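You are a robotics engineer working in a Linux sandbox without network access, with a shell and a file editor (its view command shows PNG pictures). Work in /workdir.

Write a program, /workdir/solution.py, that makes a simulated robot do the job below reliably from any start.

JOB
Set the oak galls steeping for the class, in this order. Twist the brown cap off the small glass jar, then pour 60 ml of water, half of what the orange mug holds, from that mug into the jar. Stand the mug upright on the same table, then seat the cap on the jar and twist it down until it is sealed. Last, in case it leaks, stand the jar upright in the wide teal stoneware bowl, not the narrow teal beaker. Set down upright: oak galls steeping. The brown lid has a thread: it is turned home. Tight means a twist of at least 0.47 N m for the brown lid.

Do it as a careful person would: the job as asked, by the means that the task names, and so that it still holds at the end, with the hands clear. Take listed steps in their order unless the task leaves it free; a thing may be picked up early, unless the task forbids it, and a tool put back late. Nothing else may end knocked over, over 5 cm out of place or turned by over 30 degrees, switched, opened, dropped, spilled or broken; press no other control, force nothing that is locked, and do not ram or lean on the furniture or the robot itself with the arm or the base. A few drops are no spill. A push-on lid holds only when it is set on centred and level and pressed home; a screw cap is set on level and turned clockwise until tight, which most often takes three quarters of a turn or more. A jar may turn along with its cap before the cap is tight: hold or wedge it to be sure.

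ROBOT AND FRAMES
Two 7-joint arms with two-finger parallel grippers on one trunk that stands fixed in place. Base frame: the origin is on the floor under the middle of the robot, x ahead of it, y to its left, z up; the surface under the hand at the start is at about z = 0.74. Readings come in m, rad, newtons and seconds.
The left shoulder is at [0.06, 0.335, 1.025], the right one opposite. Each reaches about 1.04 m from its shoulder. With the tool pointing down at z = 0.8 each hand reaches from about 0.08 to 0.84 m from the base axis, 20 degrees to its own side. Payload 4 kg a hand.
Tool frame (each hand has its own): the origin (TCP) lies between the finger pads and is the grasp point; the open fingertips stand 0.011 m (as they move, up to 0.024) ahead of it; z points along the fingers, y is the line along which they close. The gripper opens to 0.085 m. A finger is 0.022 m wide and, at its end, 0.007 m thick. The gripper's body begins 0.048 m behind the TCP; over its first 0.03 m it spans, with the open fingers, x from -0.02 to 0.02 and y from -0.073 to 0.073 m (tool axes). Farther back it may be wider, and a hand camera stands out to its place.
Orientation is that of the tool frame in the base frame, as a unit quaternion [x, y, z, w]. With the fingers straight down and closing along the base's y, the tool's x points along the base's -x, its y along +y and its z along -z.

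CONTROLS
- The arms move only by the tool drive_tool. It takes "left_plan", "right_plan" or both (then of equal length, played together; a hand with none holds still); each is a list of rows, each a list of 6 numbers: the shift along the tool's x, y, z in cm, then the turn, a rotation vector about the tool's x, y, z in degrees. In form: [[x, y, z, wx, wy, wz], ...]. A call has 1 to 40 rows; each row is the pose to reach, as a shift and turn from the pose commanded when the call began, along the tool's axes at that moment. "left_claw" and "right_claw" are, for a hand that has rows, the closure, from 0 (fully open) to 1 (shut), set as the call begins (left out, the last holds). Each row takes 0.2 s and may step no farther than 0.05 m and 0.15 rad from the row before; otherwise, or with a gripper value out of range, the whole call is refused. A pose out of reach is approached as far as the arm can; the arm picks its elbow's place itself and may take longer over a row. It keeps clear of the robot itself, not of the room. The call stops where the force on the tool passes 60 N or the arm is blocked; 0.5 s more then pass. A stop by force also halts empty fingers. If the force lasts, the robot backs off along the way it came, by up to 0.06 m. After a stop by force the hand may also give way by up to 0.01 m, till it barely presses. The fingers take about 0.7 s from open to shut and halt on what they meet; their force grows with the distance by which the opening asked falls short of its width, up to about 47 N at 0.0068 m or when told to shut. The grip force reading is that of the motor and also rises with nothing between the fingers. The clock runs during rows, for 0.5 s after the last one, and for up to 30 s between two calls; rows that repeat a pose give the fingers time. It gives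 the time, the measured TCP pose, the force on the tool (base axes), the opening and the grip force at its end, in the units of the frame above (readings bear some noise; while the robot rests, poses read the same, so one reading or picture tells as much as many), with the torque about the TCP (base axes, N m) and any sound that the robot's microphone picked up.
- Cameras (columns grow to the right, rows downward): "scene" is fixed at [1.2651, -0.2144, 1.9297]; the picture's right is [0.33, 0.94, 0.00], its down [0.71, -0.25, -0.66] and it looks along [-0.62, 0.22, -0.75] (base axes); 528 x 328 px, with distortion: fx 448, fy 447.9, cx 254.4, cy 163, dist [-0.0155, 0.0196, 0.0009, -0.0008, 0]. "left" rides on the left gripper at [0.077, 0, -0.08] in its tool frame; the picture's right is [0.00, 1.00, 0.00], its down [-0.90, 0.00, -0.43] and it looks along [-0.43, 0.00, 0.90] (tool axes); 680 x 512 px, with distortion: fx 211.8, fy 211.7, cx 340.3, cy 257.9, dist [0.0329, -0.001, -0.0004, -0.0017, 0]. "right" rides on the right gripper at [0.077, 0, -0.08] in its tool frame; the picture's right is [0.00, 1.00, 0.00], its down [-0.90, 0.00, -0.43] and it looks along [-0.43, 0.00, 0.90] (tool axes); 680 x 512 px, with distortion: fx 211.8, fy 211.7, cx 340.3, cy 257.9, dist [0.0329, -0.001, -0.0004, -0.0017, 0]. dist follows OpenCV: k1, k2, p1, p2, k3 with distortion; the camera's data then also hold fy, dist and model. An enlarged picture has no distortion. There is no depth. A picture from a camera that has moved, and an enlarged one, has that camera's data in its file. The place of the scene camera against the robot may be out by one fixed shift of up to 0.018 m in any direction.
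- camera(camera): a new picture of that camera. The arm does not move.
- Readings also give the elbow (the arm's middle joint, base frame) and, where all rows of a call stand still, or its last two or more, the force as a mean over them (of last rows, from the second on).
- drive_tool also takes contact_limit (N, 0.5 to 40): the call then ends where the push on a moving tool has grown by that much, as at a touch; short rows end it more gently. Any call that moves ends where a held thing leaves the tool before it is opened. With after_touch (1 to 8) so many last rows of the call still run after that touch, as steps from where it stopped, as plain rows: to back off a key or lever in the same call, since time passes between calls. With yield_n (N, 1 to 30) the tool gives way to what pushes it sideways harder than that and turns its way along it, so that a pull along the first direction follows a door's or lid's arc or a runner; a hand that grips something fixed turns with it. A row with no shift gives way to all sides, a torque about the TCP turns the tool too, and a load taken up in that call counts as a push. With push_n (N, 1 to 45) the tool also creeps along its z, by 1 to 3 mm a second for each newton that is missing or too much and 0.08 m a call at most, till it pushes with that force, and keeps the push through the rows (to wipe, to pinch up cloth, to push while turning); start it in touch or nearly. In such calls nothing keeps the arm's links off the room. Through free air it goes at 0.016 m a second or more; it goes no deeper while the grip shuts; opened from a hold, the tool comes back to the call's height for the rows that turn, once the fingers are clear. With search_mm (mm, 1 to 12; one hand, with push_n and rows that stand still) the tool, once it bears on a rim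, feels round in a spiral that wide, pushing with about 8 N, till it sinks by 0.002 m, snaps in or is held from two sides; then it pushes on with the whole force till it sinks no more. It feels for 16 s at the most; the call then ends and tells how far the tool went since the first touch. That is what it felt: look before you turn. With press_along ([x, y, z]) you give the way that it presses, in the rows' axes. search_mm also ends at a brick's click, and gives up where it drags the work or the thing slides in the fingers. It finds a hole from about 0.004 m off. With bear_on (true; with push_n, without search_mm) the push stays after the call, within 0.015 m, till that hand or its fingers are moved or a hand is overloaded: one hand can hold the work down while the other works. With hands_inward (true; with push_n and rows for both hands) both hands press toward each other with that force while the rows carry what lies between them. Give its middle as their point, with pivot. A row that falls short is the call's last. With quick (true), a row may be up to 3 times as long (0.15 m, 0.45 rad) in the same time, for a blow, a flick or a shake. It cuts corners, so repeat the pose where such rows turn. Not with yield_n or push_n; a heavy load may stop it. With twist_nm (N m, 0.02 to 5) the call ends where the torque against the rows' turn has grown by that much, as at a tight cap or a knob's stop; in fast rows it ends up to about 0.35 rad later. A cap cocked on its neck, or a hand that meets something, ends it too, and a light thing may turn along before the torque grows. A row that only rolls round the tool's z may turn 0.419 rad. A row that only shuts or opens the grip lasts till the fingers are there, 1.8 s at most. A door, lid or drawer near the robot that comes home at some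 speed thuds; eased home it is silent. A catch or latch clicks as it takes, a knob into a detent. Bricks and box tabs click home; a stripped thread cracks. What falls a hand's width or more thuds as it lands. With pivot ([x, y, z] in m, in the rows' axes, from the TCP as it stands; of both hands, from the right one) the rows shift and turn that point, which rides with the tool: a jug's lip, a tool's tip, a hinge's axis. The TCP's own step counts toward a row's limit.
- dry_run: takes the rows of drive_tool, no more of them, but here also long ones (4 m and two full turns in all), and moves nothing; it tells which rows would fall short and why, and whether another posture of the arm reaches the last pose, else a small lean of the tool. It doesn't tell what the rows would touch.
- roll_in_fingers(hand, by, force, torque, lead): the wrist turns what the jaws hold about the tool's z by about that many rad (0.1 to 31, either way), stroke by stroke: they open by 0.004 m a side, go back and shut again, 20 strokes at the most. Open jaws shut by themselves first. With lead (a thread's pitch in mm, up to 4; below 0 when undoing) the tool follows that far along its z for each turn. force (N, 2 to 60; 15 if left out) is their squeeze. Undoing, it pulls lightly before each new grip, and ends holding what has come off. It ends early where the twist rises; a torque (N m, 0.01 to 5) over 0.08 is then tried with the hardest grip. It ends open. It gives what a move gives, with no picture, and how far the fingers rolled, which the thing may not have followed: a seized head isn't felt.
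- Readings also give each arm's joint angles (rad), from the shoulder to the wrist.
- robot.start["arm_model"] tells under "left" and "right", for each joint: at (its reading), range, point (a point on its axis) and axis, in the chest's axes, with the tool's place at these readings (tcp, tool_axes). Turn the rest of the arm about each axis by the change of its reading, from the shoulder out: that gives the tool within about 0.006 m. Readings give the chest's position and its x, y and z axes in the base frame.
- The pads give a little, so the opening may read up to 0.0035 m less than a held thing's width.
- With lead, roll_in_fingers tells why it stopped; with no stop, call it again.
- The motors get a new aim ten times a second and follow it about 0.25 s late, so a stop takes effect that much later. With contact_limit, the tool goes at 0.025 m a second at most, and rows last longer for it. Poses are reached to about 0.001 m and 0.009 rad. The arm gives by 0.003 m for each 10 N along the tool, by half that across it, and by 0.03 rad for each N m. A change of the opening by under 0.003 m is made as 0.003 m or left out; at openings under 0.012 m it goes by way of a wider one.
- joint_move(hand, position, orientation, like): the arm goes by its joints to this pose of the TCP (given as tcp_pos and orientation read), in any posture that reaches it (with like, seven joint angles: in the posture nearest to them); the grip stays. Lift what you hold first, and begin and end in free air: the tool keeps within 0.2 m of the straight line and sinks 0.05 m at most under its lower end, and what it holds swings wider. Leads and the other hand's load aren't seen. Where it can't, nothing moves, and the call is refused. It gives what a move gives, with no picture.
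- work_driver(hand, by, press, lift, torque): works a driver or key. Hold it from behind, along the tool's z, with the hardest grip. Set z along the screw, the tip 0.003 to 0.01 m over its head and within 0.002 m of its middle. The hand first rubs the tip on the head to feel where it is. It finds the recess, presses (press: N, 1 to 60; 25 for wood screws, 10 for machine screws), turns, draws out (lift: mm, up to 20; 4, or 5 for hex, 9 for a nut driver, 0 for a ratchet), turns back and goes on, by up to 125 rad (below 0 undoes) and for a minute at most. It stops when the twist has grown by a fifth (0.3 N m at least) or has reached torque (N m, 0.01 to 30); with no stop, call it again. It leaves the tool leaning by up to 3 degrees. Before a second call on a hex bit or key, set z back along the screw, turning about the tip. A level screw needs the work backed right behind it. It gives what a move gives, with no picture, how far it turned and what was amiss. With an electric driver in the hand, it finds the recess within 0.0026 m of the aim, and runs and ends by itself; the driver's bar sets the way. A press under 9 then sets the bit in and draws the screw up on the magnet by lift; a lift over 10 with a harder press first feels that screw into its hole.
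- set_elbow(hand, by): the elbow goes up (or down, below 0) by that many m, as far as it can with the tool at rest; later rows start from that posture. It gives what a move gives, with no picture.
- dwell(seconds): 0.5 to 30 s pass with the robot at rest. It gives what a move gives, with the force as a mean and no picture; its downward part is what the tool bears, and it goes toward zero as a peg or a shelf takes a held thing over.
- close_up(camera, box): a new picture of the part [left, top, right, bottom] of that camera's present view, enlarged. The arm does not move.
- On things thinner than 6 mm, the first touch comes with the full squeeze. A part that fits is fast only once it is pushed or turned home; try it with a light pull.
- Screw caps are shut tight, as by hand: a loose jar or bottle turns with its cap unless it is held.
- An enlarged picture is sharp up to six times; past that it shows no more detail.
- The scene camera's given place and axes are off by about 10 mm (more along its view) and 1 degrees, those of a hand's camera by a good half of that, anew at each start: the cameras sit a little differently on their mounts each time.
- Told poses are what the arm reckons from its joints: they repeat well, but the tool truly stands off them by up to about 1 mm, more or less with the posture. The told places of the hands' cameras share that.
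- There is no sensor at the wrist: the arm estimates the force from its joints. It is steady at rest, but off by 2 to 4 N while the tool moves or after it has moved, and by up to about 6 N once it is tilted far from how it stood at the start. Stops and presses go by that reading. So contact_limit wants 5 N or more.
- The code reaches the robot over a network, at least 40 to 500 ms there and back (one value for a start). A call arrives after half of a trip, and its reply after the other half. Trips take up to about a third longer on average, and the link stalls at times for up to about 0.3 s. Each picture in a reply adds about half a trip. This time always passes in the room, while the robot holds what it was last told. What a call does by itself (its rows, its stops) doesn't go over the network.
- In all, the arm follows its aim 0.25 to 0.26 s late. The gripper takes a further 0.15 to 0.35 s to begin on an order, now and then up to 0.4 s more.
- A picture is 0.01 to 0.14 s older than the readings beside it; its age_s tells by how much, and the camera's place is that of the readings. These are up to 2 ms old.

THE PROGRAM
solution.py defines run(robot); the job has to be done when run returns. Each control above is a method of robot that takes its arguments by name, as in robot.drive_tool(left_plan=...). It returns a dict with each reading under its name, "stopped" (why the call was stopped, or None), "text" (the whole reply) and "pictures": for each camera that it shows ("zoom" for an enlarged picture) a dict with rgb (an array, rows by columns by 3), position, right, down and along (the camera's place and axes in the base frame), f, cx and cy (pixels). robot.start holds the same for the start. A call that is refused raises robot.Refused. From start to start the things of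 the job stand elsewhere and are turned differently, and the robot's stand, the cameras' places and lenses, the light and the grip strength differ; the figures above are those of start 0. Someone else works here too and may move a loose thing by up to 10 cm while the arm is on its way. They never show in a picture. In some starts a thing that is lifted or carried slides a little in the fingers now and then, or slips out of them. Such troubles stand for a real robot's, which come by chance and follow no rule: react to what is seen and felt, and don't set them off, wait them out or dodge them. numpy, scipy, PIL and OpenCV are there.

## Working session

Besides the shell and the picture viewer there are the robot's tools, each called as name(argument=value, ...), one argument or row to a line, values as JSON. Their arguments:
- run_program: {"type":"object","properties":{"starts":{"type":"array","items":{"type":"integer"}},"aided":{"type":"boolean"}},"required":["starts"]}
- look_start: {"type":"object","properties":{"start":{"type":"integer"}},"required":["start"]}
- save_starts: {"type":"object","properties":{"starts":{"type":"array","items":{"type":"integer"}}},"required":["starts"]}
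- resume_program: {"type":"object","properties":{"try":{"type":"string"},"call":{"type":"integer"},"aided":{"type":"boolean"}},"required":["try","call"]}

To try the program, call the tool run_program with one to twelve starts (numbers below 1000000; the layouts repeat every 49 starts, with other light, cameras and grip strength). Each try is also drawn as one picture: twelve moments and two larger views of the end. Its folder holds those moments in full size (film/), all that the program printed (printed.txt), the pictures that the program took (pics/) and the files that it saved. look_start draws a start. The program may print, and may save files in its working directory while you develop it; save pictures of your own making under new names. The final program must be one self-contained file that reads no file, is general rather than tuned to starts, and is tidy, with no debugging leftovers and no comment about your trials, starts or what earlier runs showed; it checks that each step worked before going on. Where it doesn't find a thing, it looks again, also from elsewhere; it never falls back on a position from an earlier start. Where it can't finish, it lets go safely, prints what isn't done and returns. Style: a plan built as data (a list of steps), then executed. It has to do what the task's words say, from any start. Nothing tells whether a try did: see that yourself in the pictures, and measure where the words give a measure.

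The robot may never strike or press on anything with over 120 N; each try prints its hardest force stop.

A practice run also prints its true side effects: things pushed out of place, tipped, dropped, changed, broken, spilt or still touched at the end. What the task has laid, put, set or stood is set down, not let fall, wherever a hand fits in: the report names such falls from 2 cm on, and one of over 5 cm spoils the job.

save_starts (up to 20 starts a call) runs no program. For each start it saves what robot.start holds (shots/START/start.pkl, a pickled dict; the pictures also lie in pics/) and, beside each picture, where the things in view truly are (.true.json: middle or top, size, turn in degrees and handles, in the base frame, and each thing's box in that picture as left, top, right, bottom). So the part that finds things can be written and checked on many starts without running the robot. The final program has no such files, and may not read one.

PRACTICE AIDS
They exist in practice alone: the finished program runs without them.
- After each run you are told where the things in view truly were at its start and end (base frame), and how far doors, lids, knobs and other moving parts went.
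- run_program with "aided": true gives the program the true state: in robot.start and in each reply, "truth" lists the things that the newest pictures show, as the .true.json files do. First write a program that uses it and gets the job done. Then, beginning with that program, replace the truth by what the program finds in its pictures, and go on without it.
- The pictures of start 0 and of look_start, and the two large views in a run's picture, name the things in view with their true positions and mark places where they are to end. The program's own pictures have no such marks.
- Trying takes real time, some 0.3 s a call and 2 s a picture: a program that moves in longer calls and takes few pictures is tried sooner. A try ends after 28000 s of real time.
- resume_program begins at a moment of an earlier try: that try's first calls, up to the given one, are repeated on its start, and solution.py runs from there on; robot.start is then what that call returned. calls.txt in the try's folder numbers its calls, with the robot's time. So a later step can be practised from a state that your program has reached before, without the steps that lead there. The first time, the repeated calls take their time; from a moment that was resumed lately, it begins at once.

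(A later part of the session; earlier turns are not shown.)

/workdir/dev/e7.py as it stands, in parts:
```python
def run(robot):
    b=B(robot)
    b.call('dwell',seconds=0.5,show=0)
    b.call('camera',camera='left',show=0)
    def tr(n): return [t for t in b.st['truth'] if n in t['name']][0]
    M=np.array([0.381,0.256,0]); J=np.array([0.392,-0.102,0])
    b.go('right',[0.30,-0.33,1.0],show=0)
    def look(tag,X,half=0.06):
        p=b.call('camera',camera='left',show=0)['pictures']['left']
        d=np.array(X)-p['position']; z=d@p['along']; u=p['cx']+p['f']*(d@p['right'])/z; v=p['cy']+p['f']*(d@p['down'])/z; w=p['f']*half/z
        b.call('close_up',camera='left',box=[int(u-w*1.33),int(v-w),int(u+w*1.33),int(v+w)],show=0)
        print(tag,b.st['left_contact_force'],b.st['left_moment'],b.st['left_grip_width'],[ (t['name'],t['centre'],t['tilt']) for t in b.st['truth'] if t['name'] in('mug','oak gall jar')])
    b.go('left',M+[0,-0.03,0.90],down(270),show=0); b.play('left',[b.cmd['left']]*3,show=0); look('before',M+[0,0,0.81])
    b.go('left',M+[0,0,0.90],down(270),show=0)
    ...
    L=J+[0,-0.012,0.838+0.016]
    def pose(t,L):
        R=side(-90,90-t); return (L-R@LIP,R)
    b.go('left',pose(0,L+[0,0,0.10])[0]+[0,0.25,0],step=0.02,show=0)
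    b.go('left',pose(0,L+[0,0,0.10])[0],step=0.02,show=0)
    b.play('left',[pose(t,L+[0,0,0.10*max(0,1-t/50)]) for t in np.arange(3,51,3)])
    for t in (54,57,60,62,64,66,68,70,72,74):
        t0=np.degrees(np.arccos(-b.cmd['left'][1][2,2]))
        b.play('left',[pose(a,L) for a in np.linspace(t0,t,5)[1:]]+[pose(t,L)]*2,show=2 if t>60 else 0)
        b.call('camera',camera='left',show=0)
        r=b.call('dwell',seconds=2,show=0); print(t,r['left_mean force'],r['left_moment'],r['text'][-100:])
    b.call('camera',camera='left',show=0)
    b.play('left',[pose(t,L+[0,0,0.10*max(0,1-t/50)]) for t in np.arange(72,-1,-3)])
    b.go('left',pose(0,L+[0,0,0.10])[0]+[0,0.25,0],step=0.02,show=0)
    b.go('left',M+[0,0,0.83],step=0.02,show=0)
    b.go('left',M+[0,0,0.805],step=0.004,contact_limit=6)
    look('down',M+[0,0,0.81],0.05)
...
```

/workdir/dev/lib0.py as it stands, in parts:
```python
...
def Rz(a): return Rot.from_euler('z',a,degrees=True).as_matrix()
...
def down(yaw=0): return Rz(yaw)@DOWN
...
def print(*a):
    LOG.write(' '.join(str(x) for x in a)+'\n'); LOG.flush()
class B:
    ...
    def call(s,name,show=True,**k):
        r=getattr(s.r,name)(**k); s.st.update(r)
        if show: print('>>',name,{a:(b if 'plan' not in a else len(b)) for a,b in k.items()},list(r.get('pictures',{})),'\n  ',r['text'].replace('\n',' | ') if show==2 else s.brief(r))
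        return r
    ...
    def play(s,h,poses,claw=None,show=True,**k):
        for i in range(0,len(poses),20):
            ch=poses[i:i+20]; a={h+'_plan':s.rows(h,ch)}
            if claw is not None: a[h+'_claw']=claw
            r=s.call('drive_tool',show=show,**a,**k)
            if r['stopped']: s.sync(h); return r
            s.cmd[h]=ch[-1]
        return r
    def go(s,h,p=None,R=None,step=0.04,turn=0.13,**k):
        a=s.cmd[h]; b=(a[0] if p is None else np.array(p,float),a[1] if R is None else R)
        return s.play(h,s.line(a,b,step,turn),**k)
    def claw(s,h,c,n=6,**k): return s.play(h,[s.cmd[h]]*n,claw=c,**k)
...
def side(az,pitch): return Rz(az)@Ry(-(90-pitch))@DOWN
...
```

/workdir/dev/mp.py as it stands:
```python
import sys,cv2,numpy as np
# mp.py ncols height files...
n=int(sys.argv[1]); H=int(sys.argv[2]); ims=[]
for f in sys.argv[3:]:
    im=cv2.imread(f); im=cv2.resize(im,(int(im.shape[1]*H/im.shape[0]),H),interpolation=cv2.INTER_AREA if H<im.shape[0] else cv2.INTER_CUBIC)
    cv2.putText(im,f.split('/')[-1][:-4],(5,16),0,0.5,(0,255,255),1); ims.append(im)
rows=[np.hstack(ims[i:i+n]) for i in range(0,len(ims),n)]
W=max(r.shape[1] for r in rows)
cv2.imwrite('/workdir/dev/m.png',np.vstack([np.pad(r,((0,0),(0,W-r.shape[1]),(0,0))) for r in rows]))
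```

View /workdir/dev/m.png

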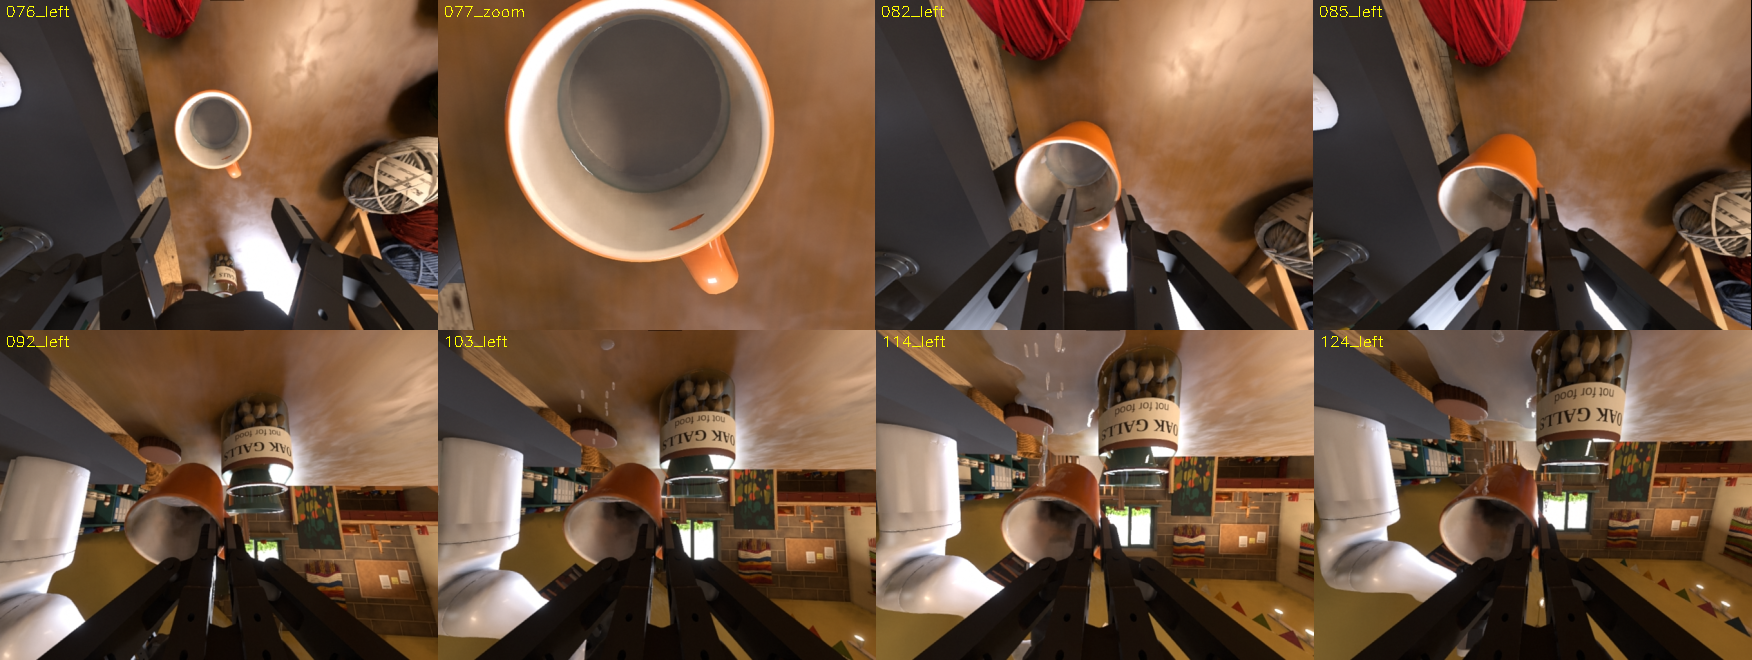

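```bash
cd /workdir; P=runs/010_start2/pics; python3 - <<'EOF'
import cv2,numpy as np
ims=[]
for n in (96,100,103,107,110,114,117,121,124,127):
    im=cv2.imread(f'runs/010_start2/pics/{n:03d}_left.png')[0:370,170:470]
    im=cv2.resize(im,None,fx=1.25,fy=1.25,interpolation=cv2.INTER_CUBIC); cv2.putText(im,str(n),(5,16),0,0.5,(0,255,255),1); ims.append(im)
cv2.imwrite('dev/m.png',np.vstack([np.hstack(ims[:5]),np.hstack(ims[5:])]))
EOF
```

```text
(no output)
```

View /workdir/dev/m.png

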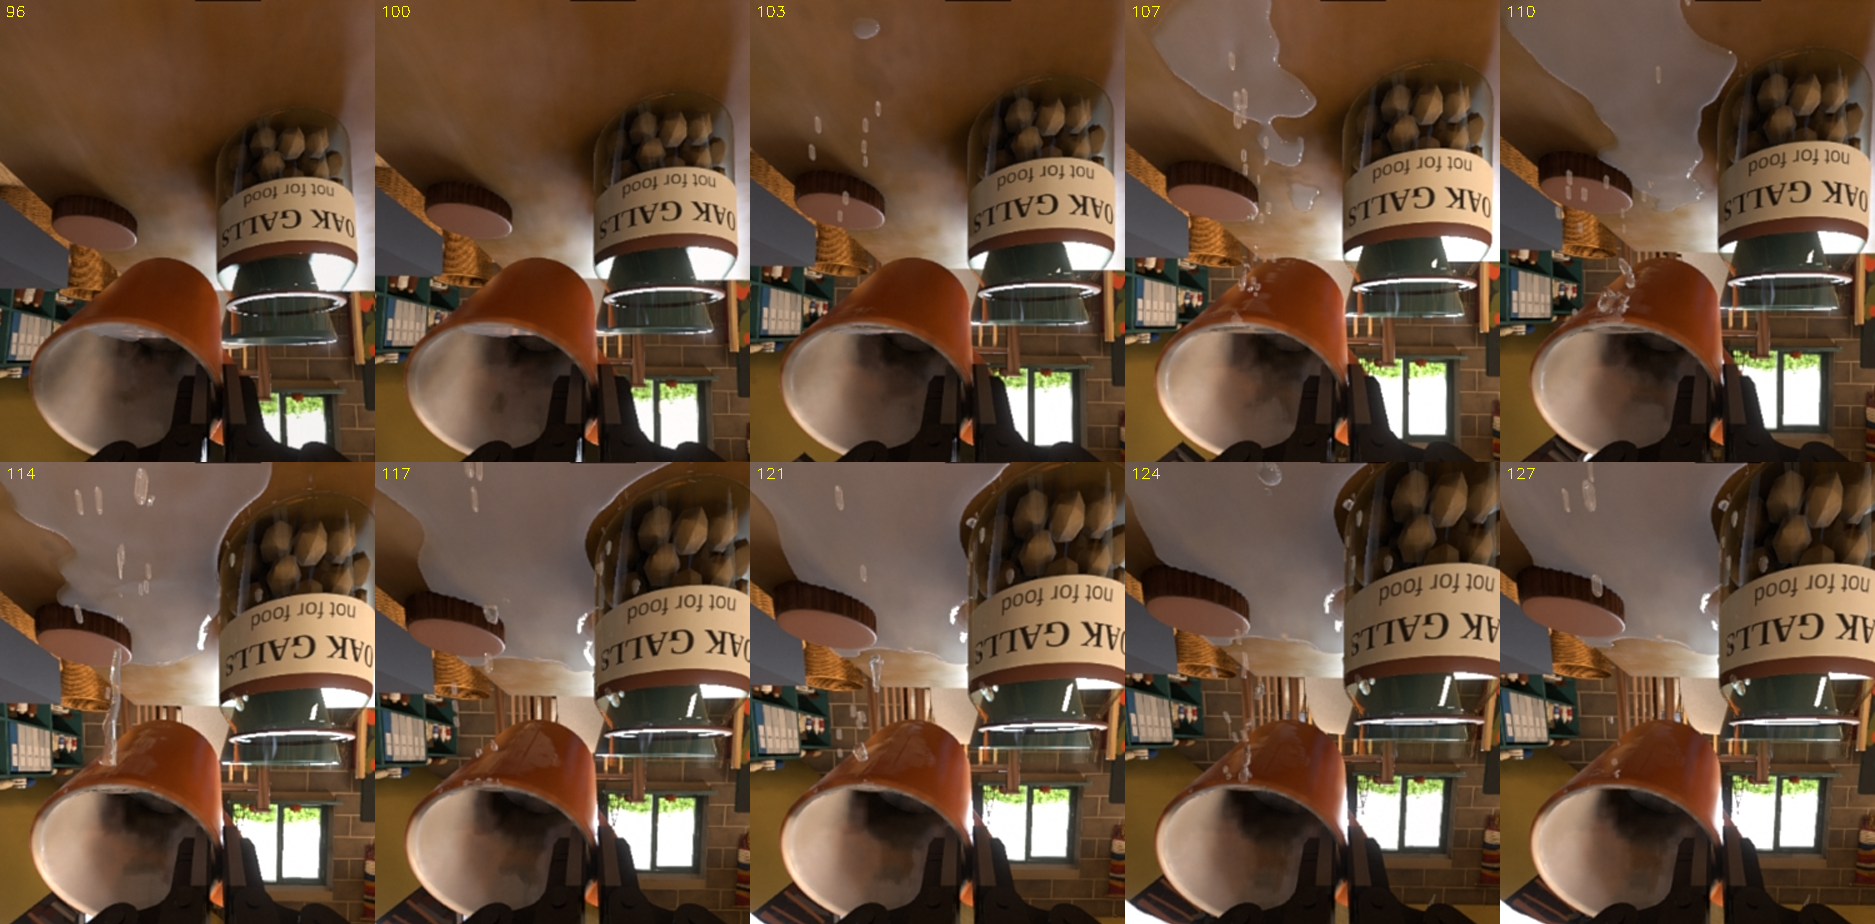

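```bash
cd /workdir; sed -i 's/M=np.array(\[0.381,0.256,0\]);/M=np.array([0.381,0.256,0])-0.019*Rz(-63)[:,0];/; s/b.go(.left.,M+\[0,0,0.81\],step=0.02,show=0)/b.go("left",M+[0,0,0.81],step=0.02,contact_limit=8)/; s/show=2 if t>60 else 0/show=0/; s/,r\[.text.\]\[-100:\]//' dev/e7.py; cat dev/lib0.py dev/e7.py > solution.py
```

```text
(no output)
```

resume_program(
  try="009_start2",
  call=53,
  aided=true,
)

```text
start 2: the program ran to its end; ended at 186 s after 67 calls; force stops 0; side effects: spilled 72 ml or g; something was spilt; picture: runs/011_start2/film.png
truly, at the start (base frame, m): oak gall jar middle [0.389, -0.165, 0.789], turned 134.0 degrees; mug middle [0.381, 0.256, 0.787], turned -63.0 degrees; stoneware bowl middle [0.468, -0.372, 0.786], turned -127.0 degrees; brown lid middle [0.389, -0.165, 0.834], turned 134.0 degrees; yarn ball middle [0.66, 0.192, 0.78], turned -120.0 degrees
truly, at the end (base frame, m): oak gall jar middle [0.387, -0.267, 0.789], turned 132.0 degrees; mug middle [0.382, 0.255, 0.787], turned -64.0 degrees; stoneware bowl middle [0.468, -0.372, 0.786], turned -127.0 degrees; brown lid middle [0.301, -0.248, 0.747], turned 73.0 degrees; yarn ball middle [0.325, 0.43, 0.78], turned -100.0 degrees; yarn ball middle [0.66, 0.192, 0.78], turned -120.0 degrees; yarn ball middle [0.727, 0.307, 0.78], turned 160.0 degrees; yarn ball middle [0.688, 0.437, 0.78], turned 180.0 degrees
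```

```bash
cd /workdir; cut -c1-330 runs/011_start2/log.txt; ls runs/011_start2/pics/*.png | xargs -n1 basename | tr '\n' ' '
```

```text
before [0.3, 1.5, 1.3] [-0.15, 0.01, 0.1] 0.0848 [('oak gall jar', [0.392, -0.102, 0.789], 0), ('mug', [0.381, 0.256, 0.787], 0)]
>> drive_tool {'left_plan': 5, 'contact_limit': 8} [] 
   l:[0.3723, 0.2724, 0.8094] F[0.0, 0.8, 1.0] M[0.03, 0.0, 0.21] w0.0848 g0.1 r:[0.3008, -0.3314, 1.0001] F[0.2, 1.1, 0.5] M[-0.19, 0.12, 0.1] w0.0771 g0.1 t102.2 stop=None
>> drive_tool {'left_plan': 6, 'left_claw': 1} [] 
   l:[0.372, 0.2724, 0.8104] F[1.6, -0.5, 0.1] M[0.13, 0.15, 0.12] w0.0771 g46.7 r:[0.3008, -0.3314, 1.0001] F[0.1, 1.1, 0.4] M[-0.18, 0.12, 0.11] w0.0771 g0.1 t104.5 stop=None
grip [1.6, -0.5, 0.1] [0.13, 0.15, 0.12] 0.0771 [('oak gall jar', [0.392, -0.102, 0.789], 0), ('mug', [0.38, 0.256, 0.787], 0)]
>> drive_tool {'left_plan': 6} [] 
   l:[0.3723, 0.2726, 0.8702] F[0.2, 2.2, -5.1] M[-0.35, -0.09, 0.04] w0.0774 g47.3 r:[0.3008, -0.3313, 1.0001] F[0.1, 1.0, 0.5] M[-0.17, 0.12, 0.11] w0.0771 g0.0 t106.5 stop=None
lift [0.2, 2.2, -5.1] [-0.35, -0.09, 0.04] 0.0774 [('oak gall jar', [0.392, -0.102, 0.789], 0), ('mug', [0.38, 0.259, 0.821], 0)]
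>> drive_tool {'left_plan': 16} [] 
   l:[0.3928, -0.1588, 0.8713] F[-0.4, -0.4, -3.7] M[0.32, -0.07, 0.11] w0.0774 g47.6 r:[0.3008, -0.3314, 1.0001] F[-0.4, 2.2, -0.5] M[-0.28, 0.03, 0.18] w0.0771 g0.1 t116.2 stop=None
54 [-0.43, -0.12, -5.43] [0.35, -0.13, 0.15]
57 [-0.13, 1.16, -5.12] [0.18, 0.01, 0.01]
60 [-0.7, -0.96, -5.77] [0.34, -0.17, 0.11]
62 [-0.32, 0.33, -4.53] [0.14, 0.04, 0.03]
64 [-1.16, -0.39, -5.11] [0.41, -0.22, 0.15]
66 [0.34, -0.81, -5.59] [0.18, -0.1, 0.02]
68 [-1.04, -1.02, -4.72] [0.48, -0.26, 0.21]
70 [-0.48, -0.62, -4.17] [0.45, -0.22, 0.13]
72 [0.99, -1.01, -5.1] [0.24, -0.02, -0.1]
74 [-0.77, -0.92, -4.49] [0.45, -0.11, 0.23]
>> drive_tool {'left_plan': 20} [] 
   l:[0.3924, -0.1584, 0.9098] F[-0.5, 0.3, -5.1] M[0.06, -0.22, -0.03] w0.0774 g48.0 r:[0.3009, -0.3314, 1.0001] F[0.3, 2.1, 0.3] M[-0.27, 0.12, 0.16] w0.0771 g0.0 t165.2 stop=None
>> drive_tool {'left_plan': 5} [] 
   l:[0.3922, -0.1529, 0.9295] F[-0.9, 1.0, -3.8] M[-0.1, -0.18, -0.06] w0.0774 g47.4 r:[0.3008, -0.3314, 1.0001] F[0.1, 1.8, 0.4] M[-0.24, 0.1, 0.15] w0.0771 g0.0 t166.9 stop=None
>> drive_tool {'left_plan': 7, 'contact_limit': 6} [] 
   l:[0.3756, 0.2695, 0.8391] F[0.4, 0.1, -3.4] M[0.02, 0.06, 0.19] w0.0774 g48.5 r:[0.3008, -0.3314, 1.0001] F[-1.4, 0.5, 0.1] M[0.06, -0.19, 0.17] w0.0771 g0.1 t173.8 stop=stopped in row 2 (left hand): the force on the tool changed by as much as was asked; the commanded pose now lies on the row's line, as far along as the tool
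down [0.4, 0.1, -3.4] [0.02, 0.06, 0.19] 0.0774 [('oak gall jar', [0.387, -0.267, 0.789], 0), ('mug', [0.383, 0.255, 0.79], 0)]
>> drive_tool {'left_plan': 6, 'left_claw': 0} [] 
   l:[0.3756, 0.2694, 0.8394] F[2.0, -0.3, -1.1] M[0.21, 0.37, 0.11] w0.0851 g0.0 r:[0.3008, -0.3314, 1.0001] F[-1.1, 0.5, 0.3] M[0.07, -0.16, 0.17] w0.0771 g0.1 t176.0 stop=None
after [1.7, 1.3, -1.1] [-0.15, 0.24, 0.12] 0.0851 [('oak gall jar', [0.387, -0.267, 0.789], 0), ('mug', [0.382, 0.255, 0.787], 0)]
jar [-0.4, 0.7, -0.1] [-0.05, -0.09, -0.07] 0.0851 [('oak gall jar', [0.387, -0.267, 0.789], 0), ('mug', [0.382, 0.255, 0.787], 0)]
072_left.png 077_left.png 078_zoom.png 083_left.png 084_zoom.png 086_left.png 087_zoom.png 094_left.png 098_left.png 101_left.png 105_left.png 108_left.png 112_left.png 115_left.png 119_left.png 122_left.png 126_left.png 128_left.png 135_left.png 137_zoom.png 142_left.png 143_zoom.png 146_left.png 147_zoom.png 
```

```bash
cd /workdir; P=runs/011_start2/pics; python3 dev/mp.py 4 330 $P/083_left.png $P/084_zoom.png $P/086_left.png $P/087_zoom.png $P/094_left.png $P/108_left.png $P/122_left.png $P/135_left.png; cat runs/008_start*/log.txt | cut -c1-200 | head -50
```

```text
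g 9.6 0.8017 rel [-0.  1. 14.] 0 0 0.08 37.2 None
c up 11.4 0.8498 rel [-1.  0. 17.] 0 0 0.0768 38.2 None
c mv 14.8 0.8794 rel [-1. -1. 21.] 2 0 0.076 38.5 None
g 15.9 0.8015 rel [ 0.  0. 15.] 0 0 0.0803 37.7 None
c wiggle 82.7 0.8899 rel [ 0.  0. 18.] 51 52 0.0768 37.1 None
g 11.9 0.8018 rel [-1.  0. 15.] 0 0 0.0801 43.7 None
c mv 17.4 0.8797 rel [-0.  0. 18.] 0 0 0.0767 43.6 None
c wiggle 97.0 0.8899 rel [-3. -0. 18.] 48 52 0.0767 43.8 None
```

View /workdir/dev/m.png

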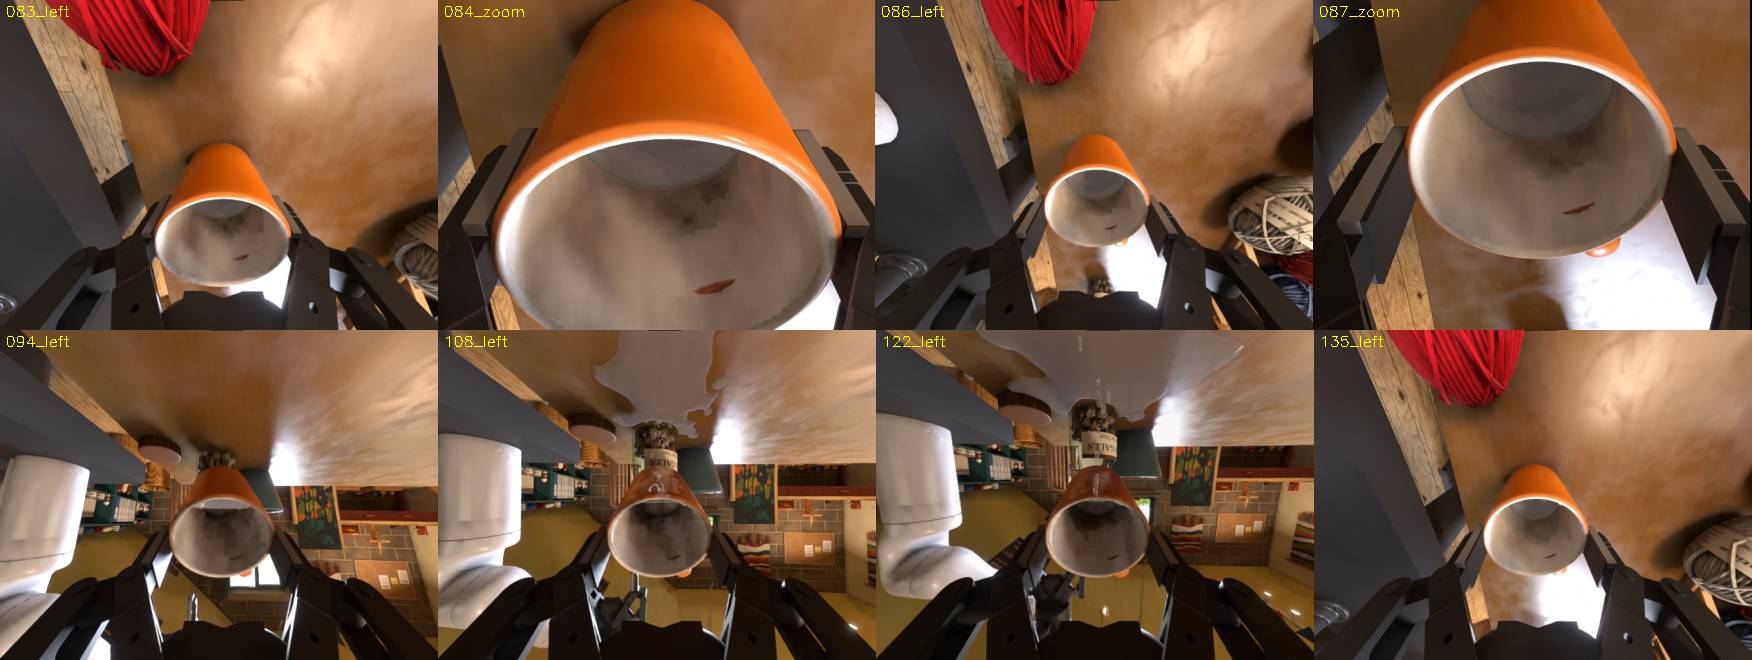

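```bash
cd /workdir; cat > dev/e7.py <<'EOF'
def run(robot):
    b=B(robot)
    b.call('dwell',seconds=0.5,show=0)
    b.call('camera',camera='left',show=0)
    def tr(n): return [t for t in b.st['truth'] if n in t['name']][0]
    def mug(): t=tr('mug'); return np.array(t['centre'])-0.019*Rz(t['yaw'])[:,0]
    M=mug()*[1,1,0]; J=np.array([0.392,-0.102,0])
    b.go('right',[0.30,-0.33,1.0],show=0)
    def look(tag,X,half=0.06):
        p=b.call('camera',camera='left',show=0)['pictures']['left']
        d=np.array(X)-p['position']; z=d@p['along']; u=p['cx']+p['f']*(d@p['right'])/z; v=p['cy']+p['f']*(d@p['down'])/z; w=p['f']*half/z
        b.call('close_up',camera='left',box=[int(u-w*1.33),int(v-w),int(u+w*1.33),int(v+w)],show=0)
        print(tag,b.st['left_contact_force'],b.st['left_moment'],b.st['left_grip_width'],[ (t['name'],t['centre'],t['tilt']) for t in b.st['truth'] if t['name'] in('mug','oak gall jar')])
    b.go('left',M+[0,-0.05,0.90],down(270),show=0); b.play('left',[b.cmd['left']]*3,show=0); look('before',M+[0,0,0.82])
    for k in range(3):
        M=mug()*[1,1,0]
        b.go('left',M+[0,0,0.87],down(270),show=0)
        b.go("left",M+[0,0,0.81],step=0.02,contact_limit=8,show=0)
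        b.claw('left',1,show=0)
        for z in (0.815,0.82,0.83,0.85,0.87):
            b.go('left',M+[0,0,z],step=0.005,show=0); print(z,b.st['left_finger_force'],b.st['left_grip_width'],b.st['left_tcp_pos'][2]-mug()[2])
        look('lift',M+[0,0,0.87],0.05)
        if b.st['left_tcp_pos'][2]-mug()[2]<0.03: break
        b.go('left',M+[0,0,0.805],step=0.004,contact_limit=6); b.claw('left',0,show=0)
    LIP=np.array([0.039,0,-0.025])
    L=J+[0,-0.008,0.838+0.016]
    def pose(t,L):
        R=side(-90,90-t); return (L-R@LIP,R)
    def arc(t): return pose(t,L+[0,0,0.12*max(0,1-(t/56)**2)])
    b.go('left',arc(0)[0]+[0,0.25,0],step=0.02,show=0)
    b.go('left',arc(0)[0],step=0.02,show=0)
    b.play('left',[arc(t) for t in np.arange(3,51,3)])
    for t in (54,57,60,62,64,66,68,70,72,74):
        t0=np.degrees(np.arccos(-b.cmd['left'][1][2,2]))
        b.play('left',[arc(a) for a in np.linspace(t0,t,5)[1:]]+[arc(t)]*2,show=0)
        b.call('camera',camera='left',show=0)
        r=b.call('dwell',seconds=2,show=0); print(t,r['left_mean force'],r['left_moment'],tr('mug')['tilt'],tr('jar')['centre'])
    b.call('camera',camera='left',show=0)
    b.play('left',[arc(t) for t in np.arange(72,-1,-3)])
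    b.go('left',arc(0)[0]+[0,0.25,0],step=0.02,show=0)
    b.go('left',M+[0,0,0.85],step=0.02,show=0)
    b.go('left',M+[0,0,0.805],step=0.004,contact_limit=6)
    look('down',M+[0,0,0.81],0.05)
    b.claw('left',0)
    b.go('left',M+[0,0,0.90],down(270),show=0)
    b.go('left',M+[0,-0.05,0.90],down(270),show=0); b.play('left',[b.cmd['left']]*3,show=0); look('after',M+[0,0,0.82])
    b.go('left',J+[0,-0.05,0.90],down(270),show=0); b.play('left',[b.cmd['left']]*3,show=0); look('jar',J+[0,0,0.82])
    b.go('left',[0.38,0.25,1.0],down(270),show=0)
EOF
cat dev/lib0.py dev/e7.py > solution.py
```

```text
(no output)
```

resume_program(
  try="009_start2",
  call=53,
  aided=true,
)

```text
start 2: the program ran to its end; ended at 294 s after 95 calls; force stops 1, the hardest at 60 N; side effects: spilled 19 ml or g; mug is still touched; something was spilt; picture: runs/012_start2/film.png
truly, at the start (base frame, m): oak gall jar middle [0.389, -0.165, 0.789], turned 134.0 degrees; mug middle [0.381, 0.256, 0.787], turned -63.0 degrees; stoneware bowl middle [0.468, -0.372, 0.786], turned -127.0 degrees; brown lid middle [0.389, -0.165, 0.834], turned 134.0 degrees; yarn ball middle [0.66, 0.192, 0.78], turned -120.0 degrees
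truly, at the end (base frame, m): oak gall jar middle [0.38, -0.214, 0.789], turned 106.0 degrees; mug middle [0.387, 0.235, 0.965], turned -65.0 degrees; stoneware bowl middle [0.468, -0.372, 0.786], turned -127.0 degrees; brown lid middle [0.301, -0.248, 0.747], turned 73.0 degrees; yarn ball middle [0.325, 0.43, 0.78], turned -100.0 degrees; yarn ball middle [0.66, 0.192, 0.78], turned -120.0 degrees; yarn ball middle [0.727, 0.307, 0.78], turned 160.0 degrees; yarn ball middle [0.688, 0.437, 0.78], turned 180.0 degrees
```

```bash
cd /workdir; cut -c1-230 runs/012_start2/log.txt; ls runs/012_start2/pics/*.png | xargs -n1 basename | tr '\n' ' '
```

```text
before [-0.1, 0.8, 0.5] [0.1, -0.03, 0.1] 0.0848 [('oak gall jar', [0.392, -0.102, 0.789], 0), ('mug', [0.381, 0.256, 0.787], 0)]
0.815 46.3 0.0774 0.02310000000000001
0.82 46.4 0.0774 0.02289999999999992
0.83 47.0 0.0774 0.0232
0.85 46.7 0.0774 0.02310000000000001
0.87 2.6 0.0358 0.08329999999999993
lift [0.1, 0.5, -0.8] [-0.1, -0.02, 0.01] 0.0358 [('oak gall jar', [0.392, -0.102, 0.789], 0), ('mug', [0.381, 0.258, 0.787], 0)]
>> drive_tool {'left_plan': 17, 'contact_limit': 6} [] 
   l:[0.3727, 0.2735, 0.8085] F[0.2, 0.8, 1.5] M[-0.05, 0.01, -0.01] w0.0 g36.5 r:[0.3008, -0.3314, 1.0001] F[-0.9, 1.0, -0.1] M[-0.17, 0.01, 0.09] w0.0771 g0.0 t114.1 stop=stopped in row 17 (left hand): the force on the tool chan
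0.815 30.2 0.0 0.028100000000000014
0.82 29.8 0.0 0.033299999999999996
0.83 30.0 0.0 0.043399999999999994
0.85 29.9 0.0 0.06319999999999992
0.87 30.4 0.0 0.0837
lift [0.5, 0.2, 0.2] [0.09, -0.08, -0.11] 0.0 [('oak gall jar', [0.392, -0.102, 0.789], 0), ('mug', [0.381, 0.258, 0.787], 0)]
>> drive_tool {'left_plan': 17, 'contact_limit': 6} [] 
   l:[0.3732, 0.2741, 0.8082] F[-0.3, 1.0, 1.8] M[-0.07, -0.01, 0.11] w0.0 g29.9 r:[0.3008, -0.3314, 1.0001] F[0.1, 0.4, 0.7] M[-0.13, 0.12, 0.16] w0.0771 g0.0 t139.2 stop=stopped in row 17 (left hand): the force on the tool chang
0.815 36.4 0.0 0.02749999999999997
0.82 36.2 0.0 0.03310000000000002
0.83 36.5 0.0 0.04269999999999996
0.85 36.2 0.0 0.06289999999999996
0.87 37.0 0.0 0.08299999999999996
lift [0.2, 0.2, -2.4] [-0.01, -0.07, -0.06] 0.0 [('oak gall jar', [0.392, -0.102, 0.789], 0), ('mug', [0.383, 0.258, 0.787], 0)]
>> drive_tool {'left_plan': 17, 'contact_limit': 6} [] 
   l:[0.3749, 0.2749, 0.8084] F[0.2, -0.8, 2.4] M[0.12, -0.06, 0.15] w0.0 g38.2 r:[0.3008, -0.3314, 1.0001] F[0.3, 0.1, -0.2] M[0.0, 0.19, 0.13] w0.0771 g0.0 t159.6 stop=stopped in row 17 (left hand): the force on the tool changed
>> drive_tool {'left_plan': 16} [] 
   l:[0.3909, -0.1544, 0.899] F[-1.5, 0.2, -5.9] M[0.17, -0.18, 0.22] w0.0406 g0.0 r:[0.3008, -0.3314, 1.0001] F[-0.5, 0.0, 0.6] M[-0.02, -0.03, 0.03] w0.0771 g0.1 t182.7 stop=None
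54 [-0.67, -0.44, -5.38] [0.37, -0.1, 0.2] 53 [0.392, -0.102, 0.789]
57 [0.18, -0.43, -5.25] [0.29, -0.2, 0.09] 56 [0.392, -0.102, 0.789]
60 [-0.73, -0.53, -5.64] [0.39, -0.25, 0.23] 58 [0.392, -0.102, 0.789]
62 [-0.73, -0.99, -5.4] [0.16, -0.27, 0.0] 60 [0.392, -0.102, 0.789]
64 [-0.79, -0.79, -4.96] [0.17, -0.1, 0.08] 62 [0.392, -0.102, 0.789]
66 [-1.08, -0.6, -4.93] [0.26, -0.23, 0.12] 64 [0.392, -0.102, 0.789]
68 [-0.71, -0.84, -5.13] [0.27, -0.04, 0.24] 65 [0.392, -0.102, 0.789]
70 [-0.73, -1.0, -4.86] [0.23, -0.21, 0.11] 67 [0.392, -0.102, 0.789]
72 [-0.93, -0.87, -5.07] [0.3, -0.2, 0.32] 69 [0.392, -0.102, 0.789]
74 [-1.09, -1.09, -4.6] [0.13, -0.18, 0.41] 71 [0.392, -0.102, 0.789]
>> drive_tool {'left_plan': 20} [] 
   l:[0.3913, -0.1531, 0.9513] F[0.1, 0.1, -3.6] M[0.26, -0.01, 0.11] w0.0413 g0.1 r:[0.3008, -0.3314, 1.0001] F[-1.0, 0.3, 0.3] M[0.03, -0.17, 0.09] w0.0771 g0.1 t257.2 stop=None
>> drive_tool {'left_plan': 5} [] 
   l:[0.3911, -0.1483, 0.9498] F[-0.5, 0.6, -3.3] M[0.0, 0.01, 0.02] w0.0413 g0.0 r:[0.3008, -0.3314, 1.0001] F[-0.9, 0.2, 0.2] M[0.06, -0.15, 0.09] w0.0771 g0.1 t259.8 stop=None
>> drive_tool {'left_plan': 12, 'contact_limit': 6} [] 
   l:[0.3746, 0.2763, 0.8213] F[0.1, 0.9, 3.1] M[-0.13, 0.19, 0.17] w0.0413 g0.0 r:[0.3008, -0.3313, 1.0001] F[-1.4, 0.6, -0.2] M[-0.12, -0.33, 0.18] w0.0771 g0.0 t269.4 stop=stopped in row 9 (left hand): the force on the tool cha
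down [0.1, 0.9, 3.1] [-0.13, 0.19, 0.17] 0.0413 [('oak gall jar', [0.392, -0.102, 0.789], 0), ('mug', [0.382, 0.262, 0.788], 3)]
>> drive_tool {'left_plan': 6, 'left_claw': 0} [] 
   l:[0.3746, 0.2755, 0.8213] F[1.1, 1.2, -1.2] M[-0.26, -0.02, 0.09] w0.0413 g0.0 r:[0.3008, -0.3314, 1.0001] F[-1.4, 0.2, -0.1] M[-0.04, -0.32, 0.14] w0.0771 g0.0 t279.7 stop=None
after [0.3, -0.1, -2.6] [-0.06, 0.05, 0.08] 0.0413 [('oak gall jar', [0.392, -0.102, 0.789], 0), ('mug', [0.382, 0.21, 0.865], 4)]
jar [-0.5, 0.8, -3.4] [-0.15, -0.12, -0.04] 0.0413 [('oak gall jar', [0.38, -0.214, 0.789], 0), ('mug', [0.401, -0.167, 0.863], 4)]
072_left.png 077_left.png 078_zoom.png 089_left.png 090_zoom.png 104_left.png 105_zoom.png 119_left.png 120_zoom.png 129_left.png 132_left.png 136_left.png 140_left.png 143_left.png 147_left.png 150_left.png 154_left.png 158_left.png 161_left.png 163_left.png 170_left.png 171_zoom.png 177_left.png 178_zoom.png 181_left.png 182_zoom.png 
```

```bash
cd /workdir; P=runs/012_start2/pics; python3 dev/mp.py 4 330 $P/089_left.png $P/129_left.png $P/143_left.png $P/147_left.png $P/150_left.png $P/154_left.png $P/158_left.png $P/161_left.png $P/163_left.png $P/170_left.png $P/181_left.png $P/182_zoom.png
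```

```text
(no output)
```

View /workdir/dev/m.png

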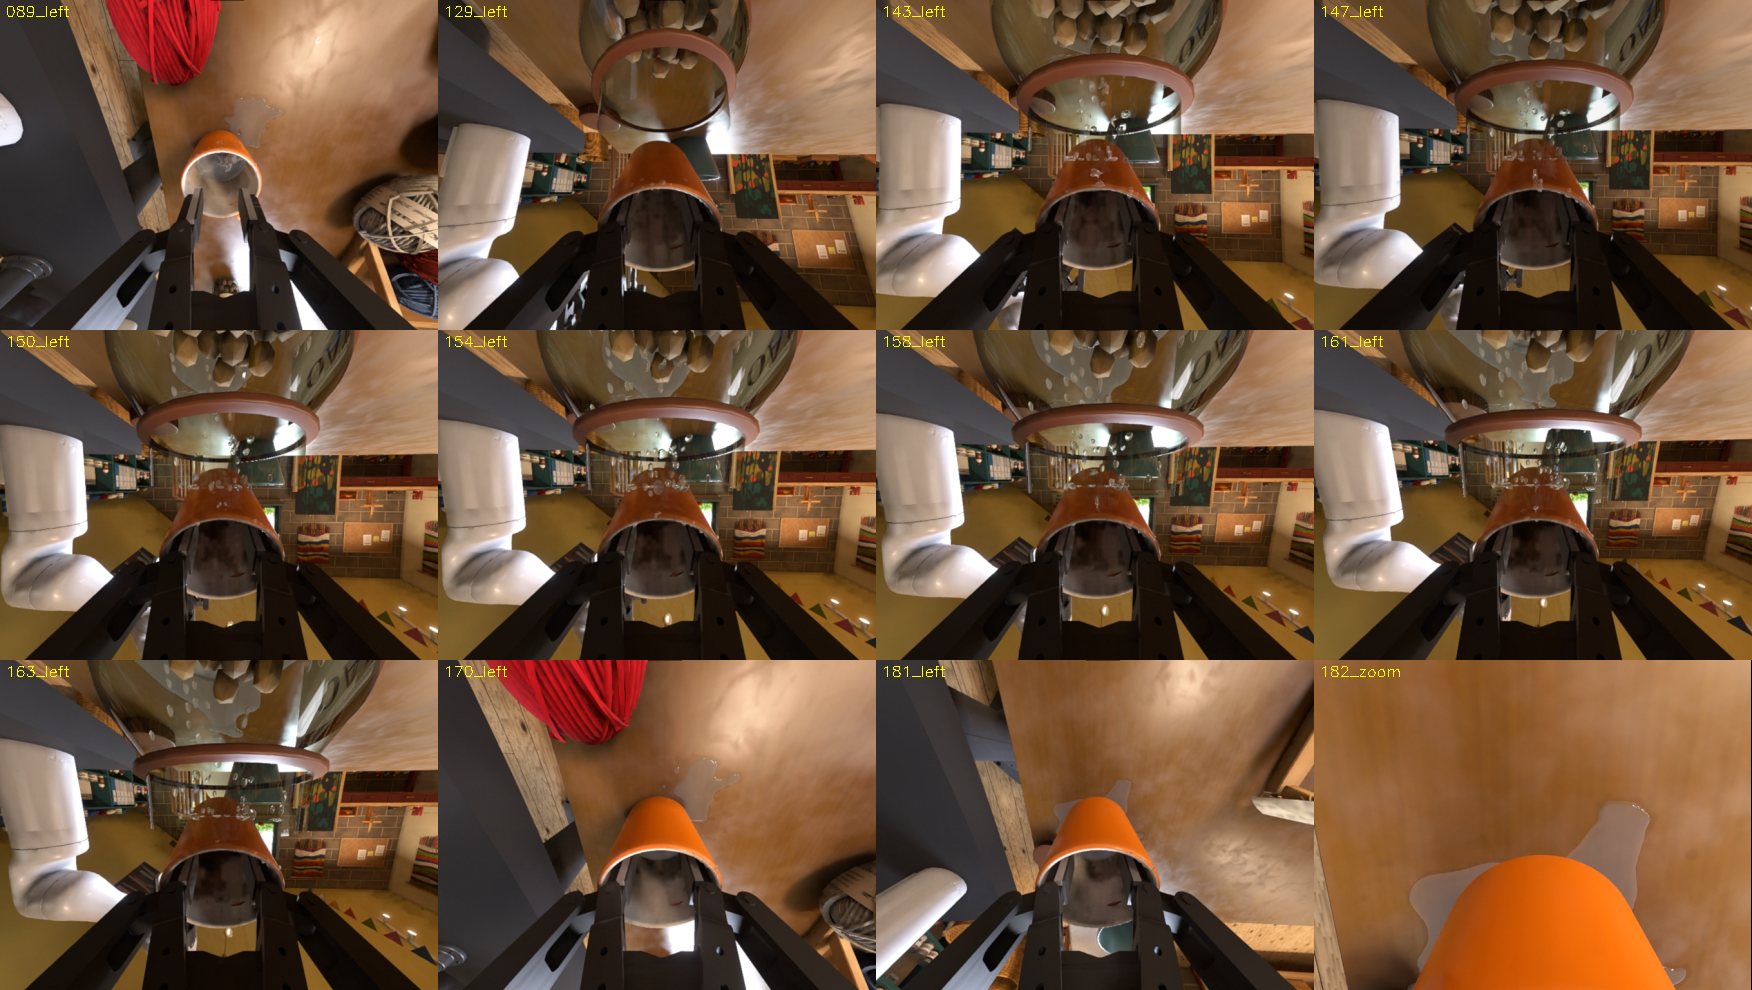

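```bash
cd /workdir; cat > dev/e8.py <<'EOF'
def run(robot):
    b=B(robot); h='left'
    def tr(n): return [t for t in b.st['truth'] if n in t['name']][0]
    def mug(): t=tr('mug'); return np.array(t['centre'])-0.019*Rz(t['yaw'])[:,0]
    b.go('right',[0.35,-0.35,1.1],show=0)
    yaw=(tr('mug')['yaw']+25)%180-25
    for k in range(6):
        M=mug()*[1,1,0]
        b.go(h,M+[0,0,0.88],down(yaw),show=0,claw=0)
        b.call('camera',camera='left',show=0) if k==0 else 0
        M2=mug()*[1,1,0]
        if np.linalg.norm(M2-M)>0.003: print('moved',M2-M); M=M2; b.go(h,M+[0,0,0.88],show=0)
        r=b.go(h,M+[0,0,0.81],step=0.02,contact_limit=8,show=0)
        if r['stopped']: print('hit'); continue
        b.claw(h,0.22,show=0)
        t0=b.st['time']; g=b.st['left_finger_force']
        r=b.go(h,M+[0,0,0.91],step=0.01,show=0)
        s=b.st['left_tcp_pos'][2]-mug()[2]-0.023
        print(k,'t',t0,'g',g,'up z',b.st['left_tcp_pos'][2],'slide %.3f'%s,b.st['left_grip_width'],b.st['left_finger_force'],r['stopped'] and r['stopped'][:60])
        if b.st['left_grip_width']<0.073: continue
        r=b.go(h,M+[0,0,0.82+s],step=0.01,show=0)
        s2=b.st['left_tcp_pos'][2]-mug()[2]-0.023
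        if abs(s2-s)>0.002: print('   down slide %.3f'%s2,r['stopped'])
        r=b.go(h,M+[0,0,0.805+s2],step=0.004,contact_limit=6,show=0)
        b.claw(h,0,show=0)
    b.go(h,M+[0,0,0.92],show=0,claw=0)
EOF
cat dev/lib0.py dev/e8.py > solution.py
```

```text
(no output)
```

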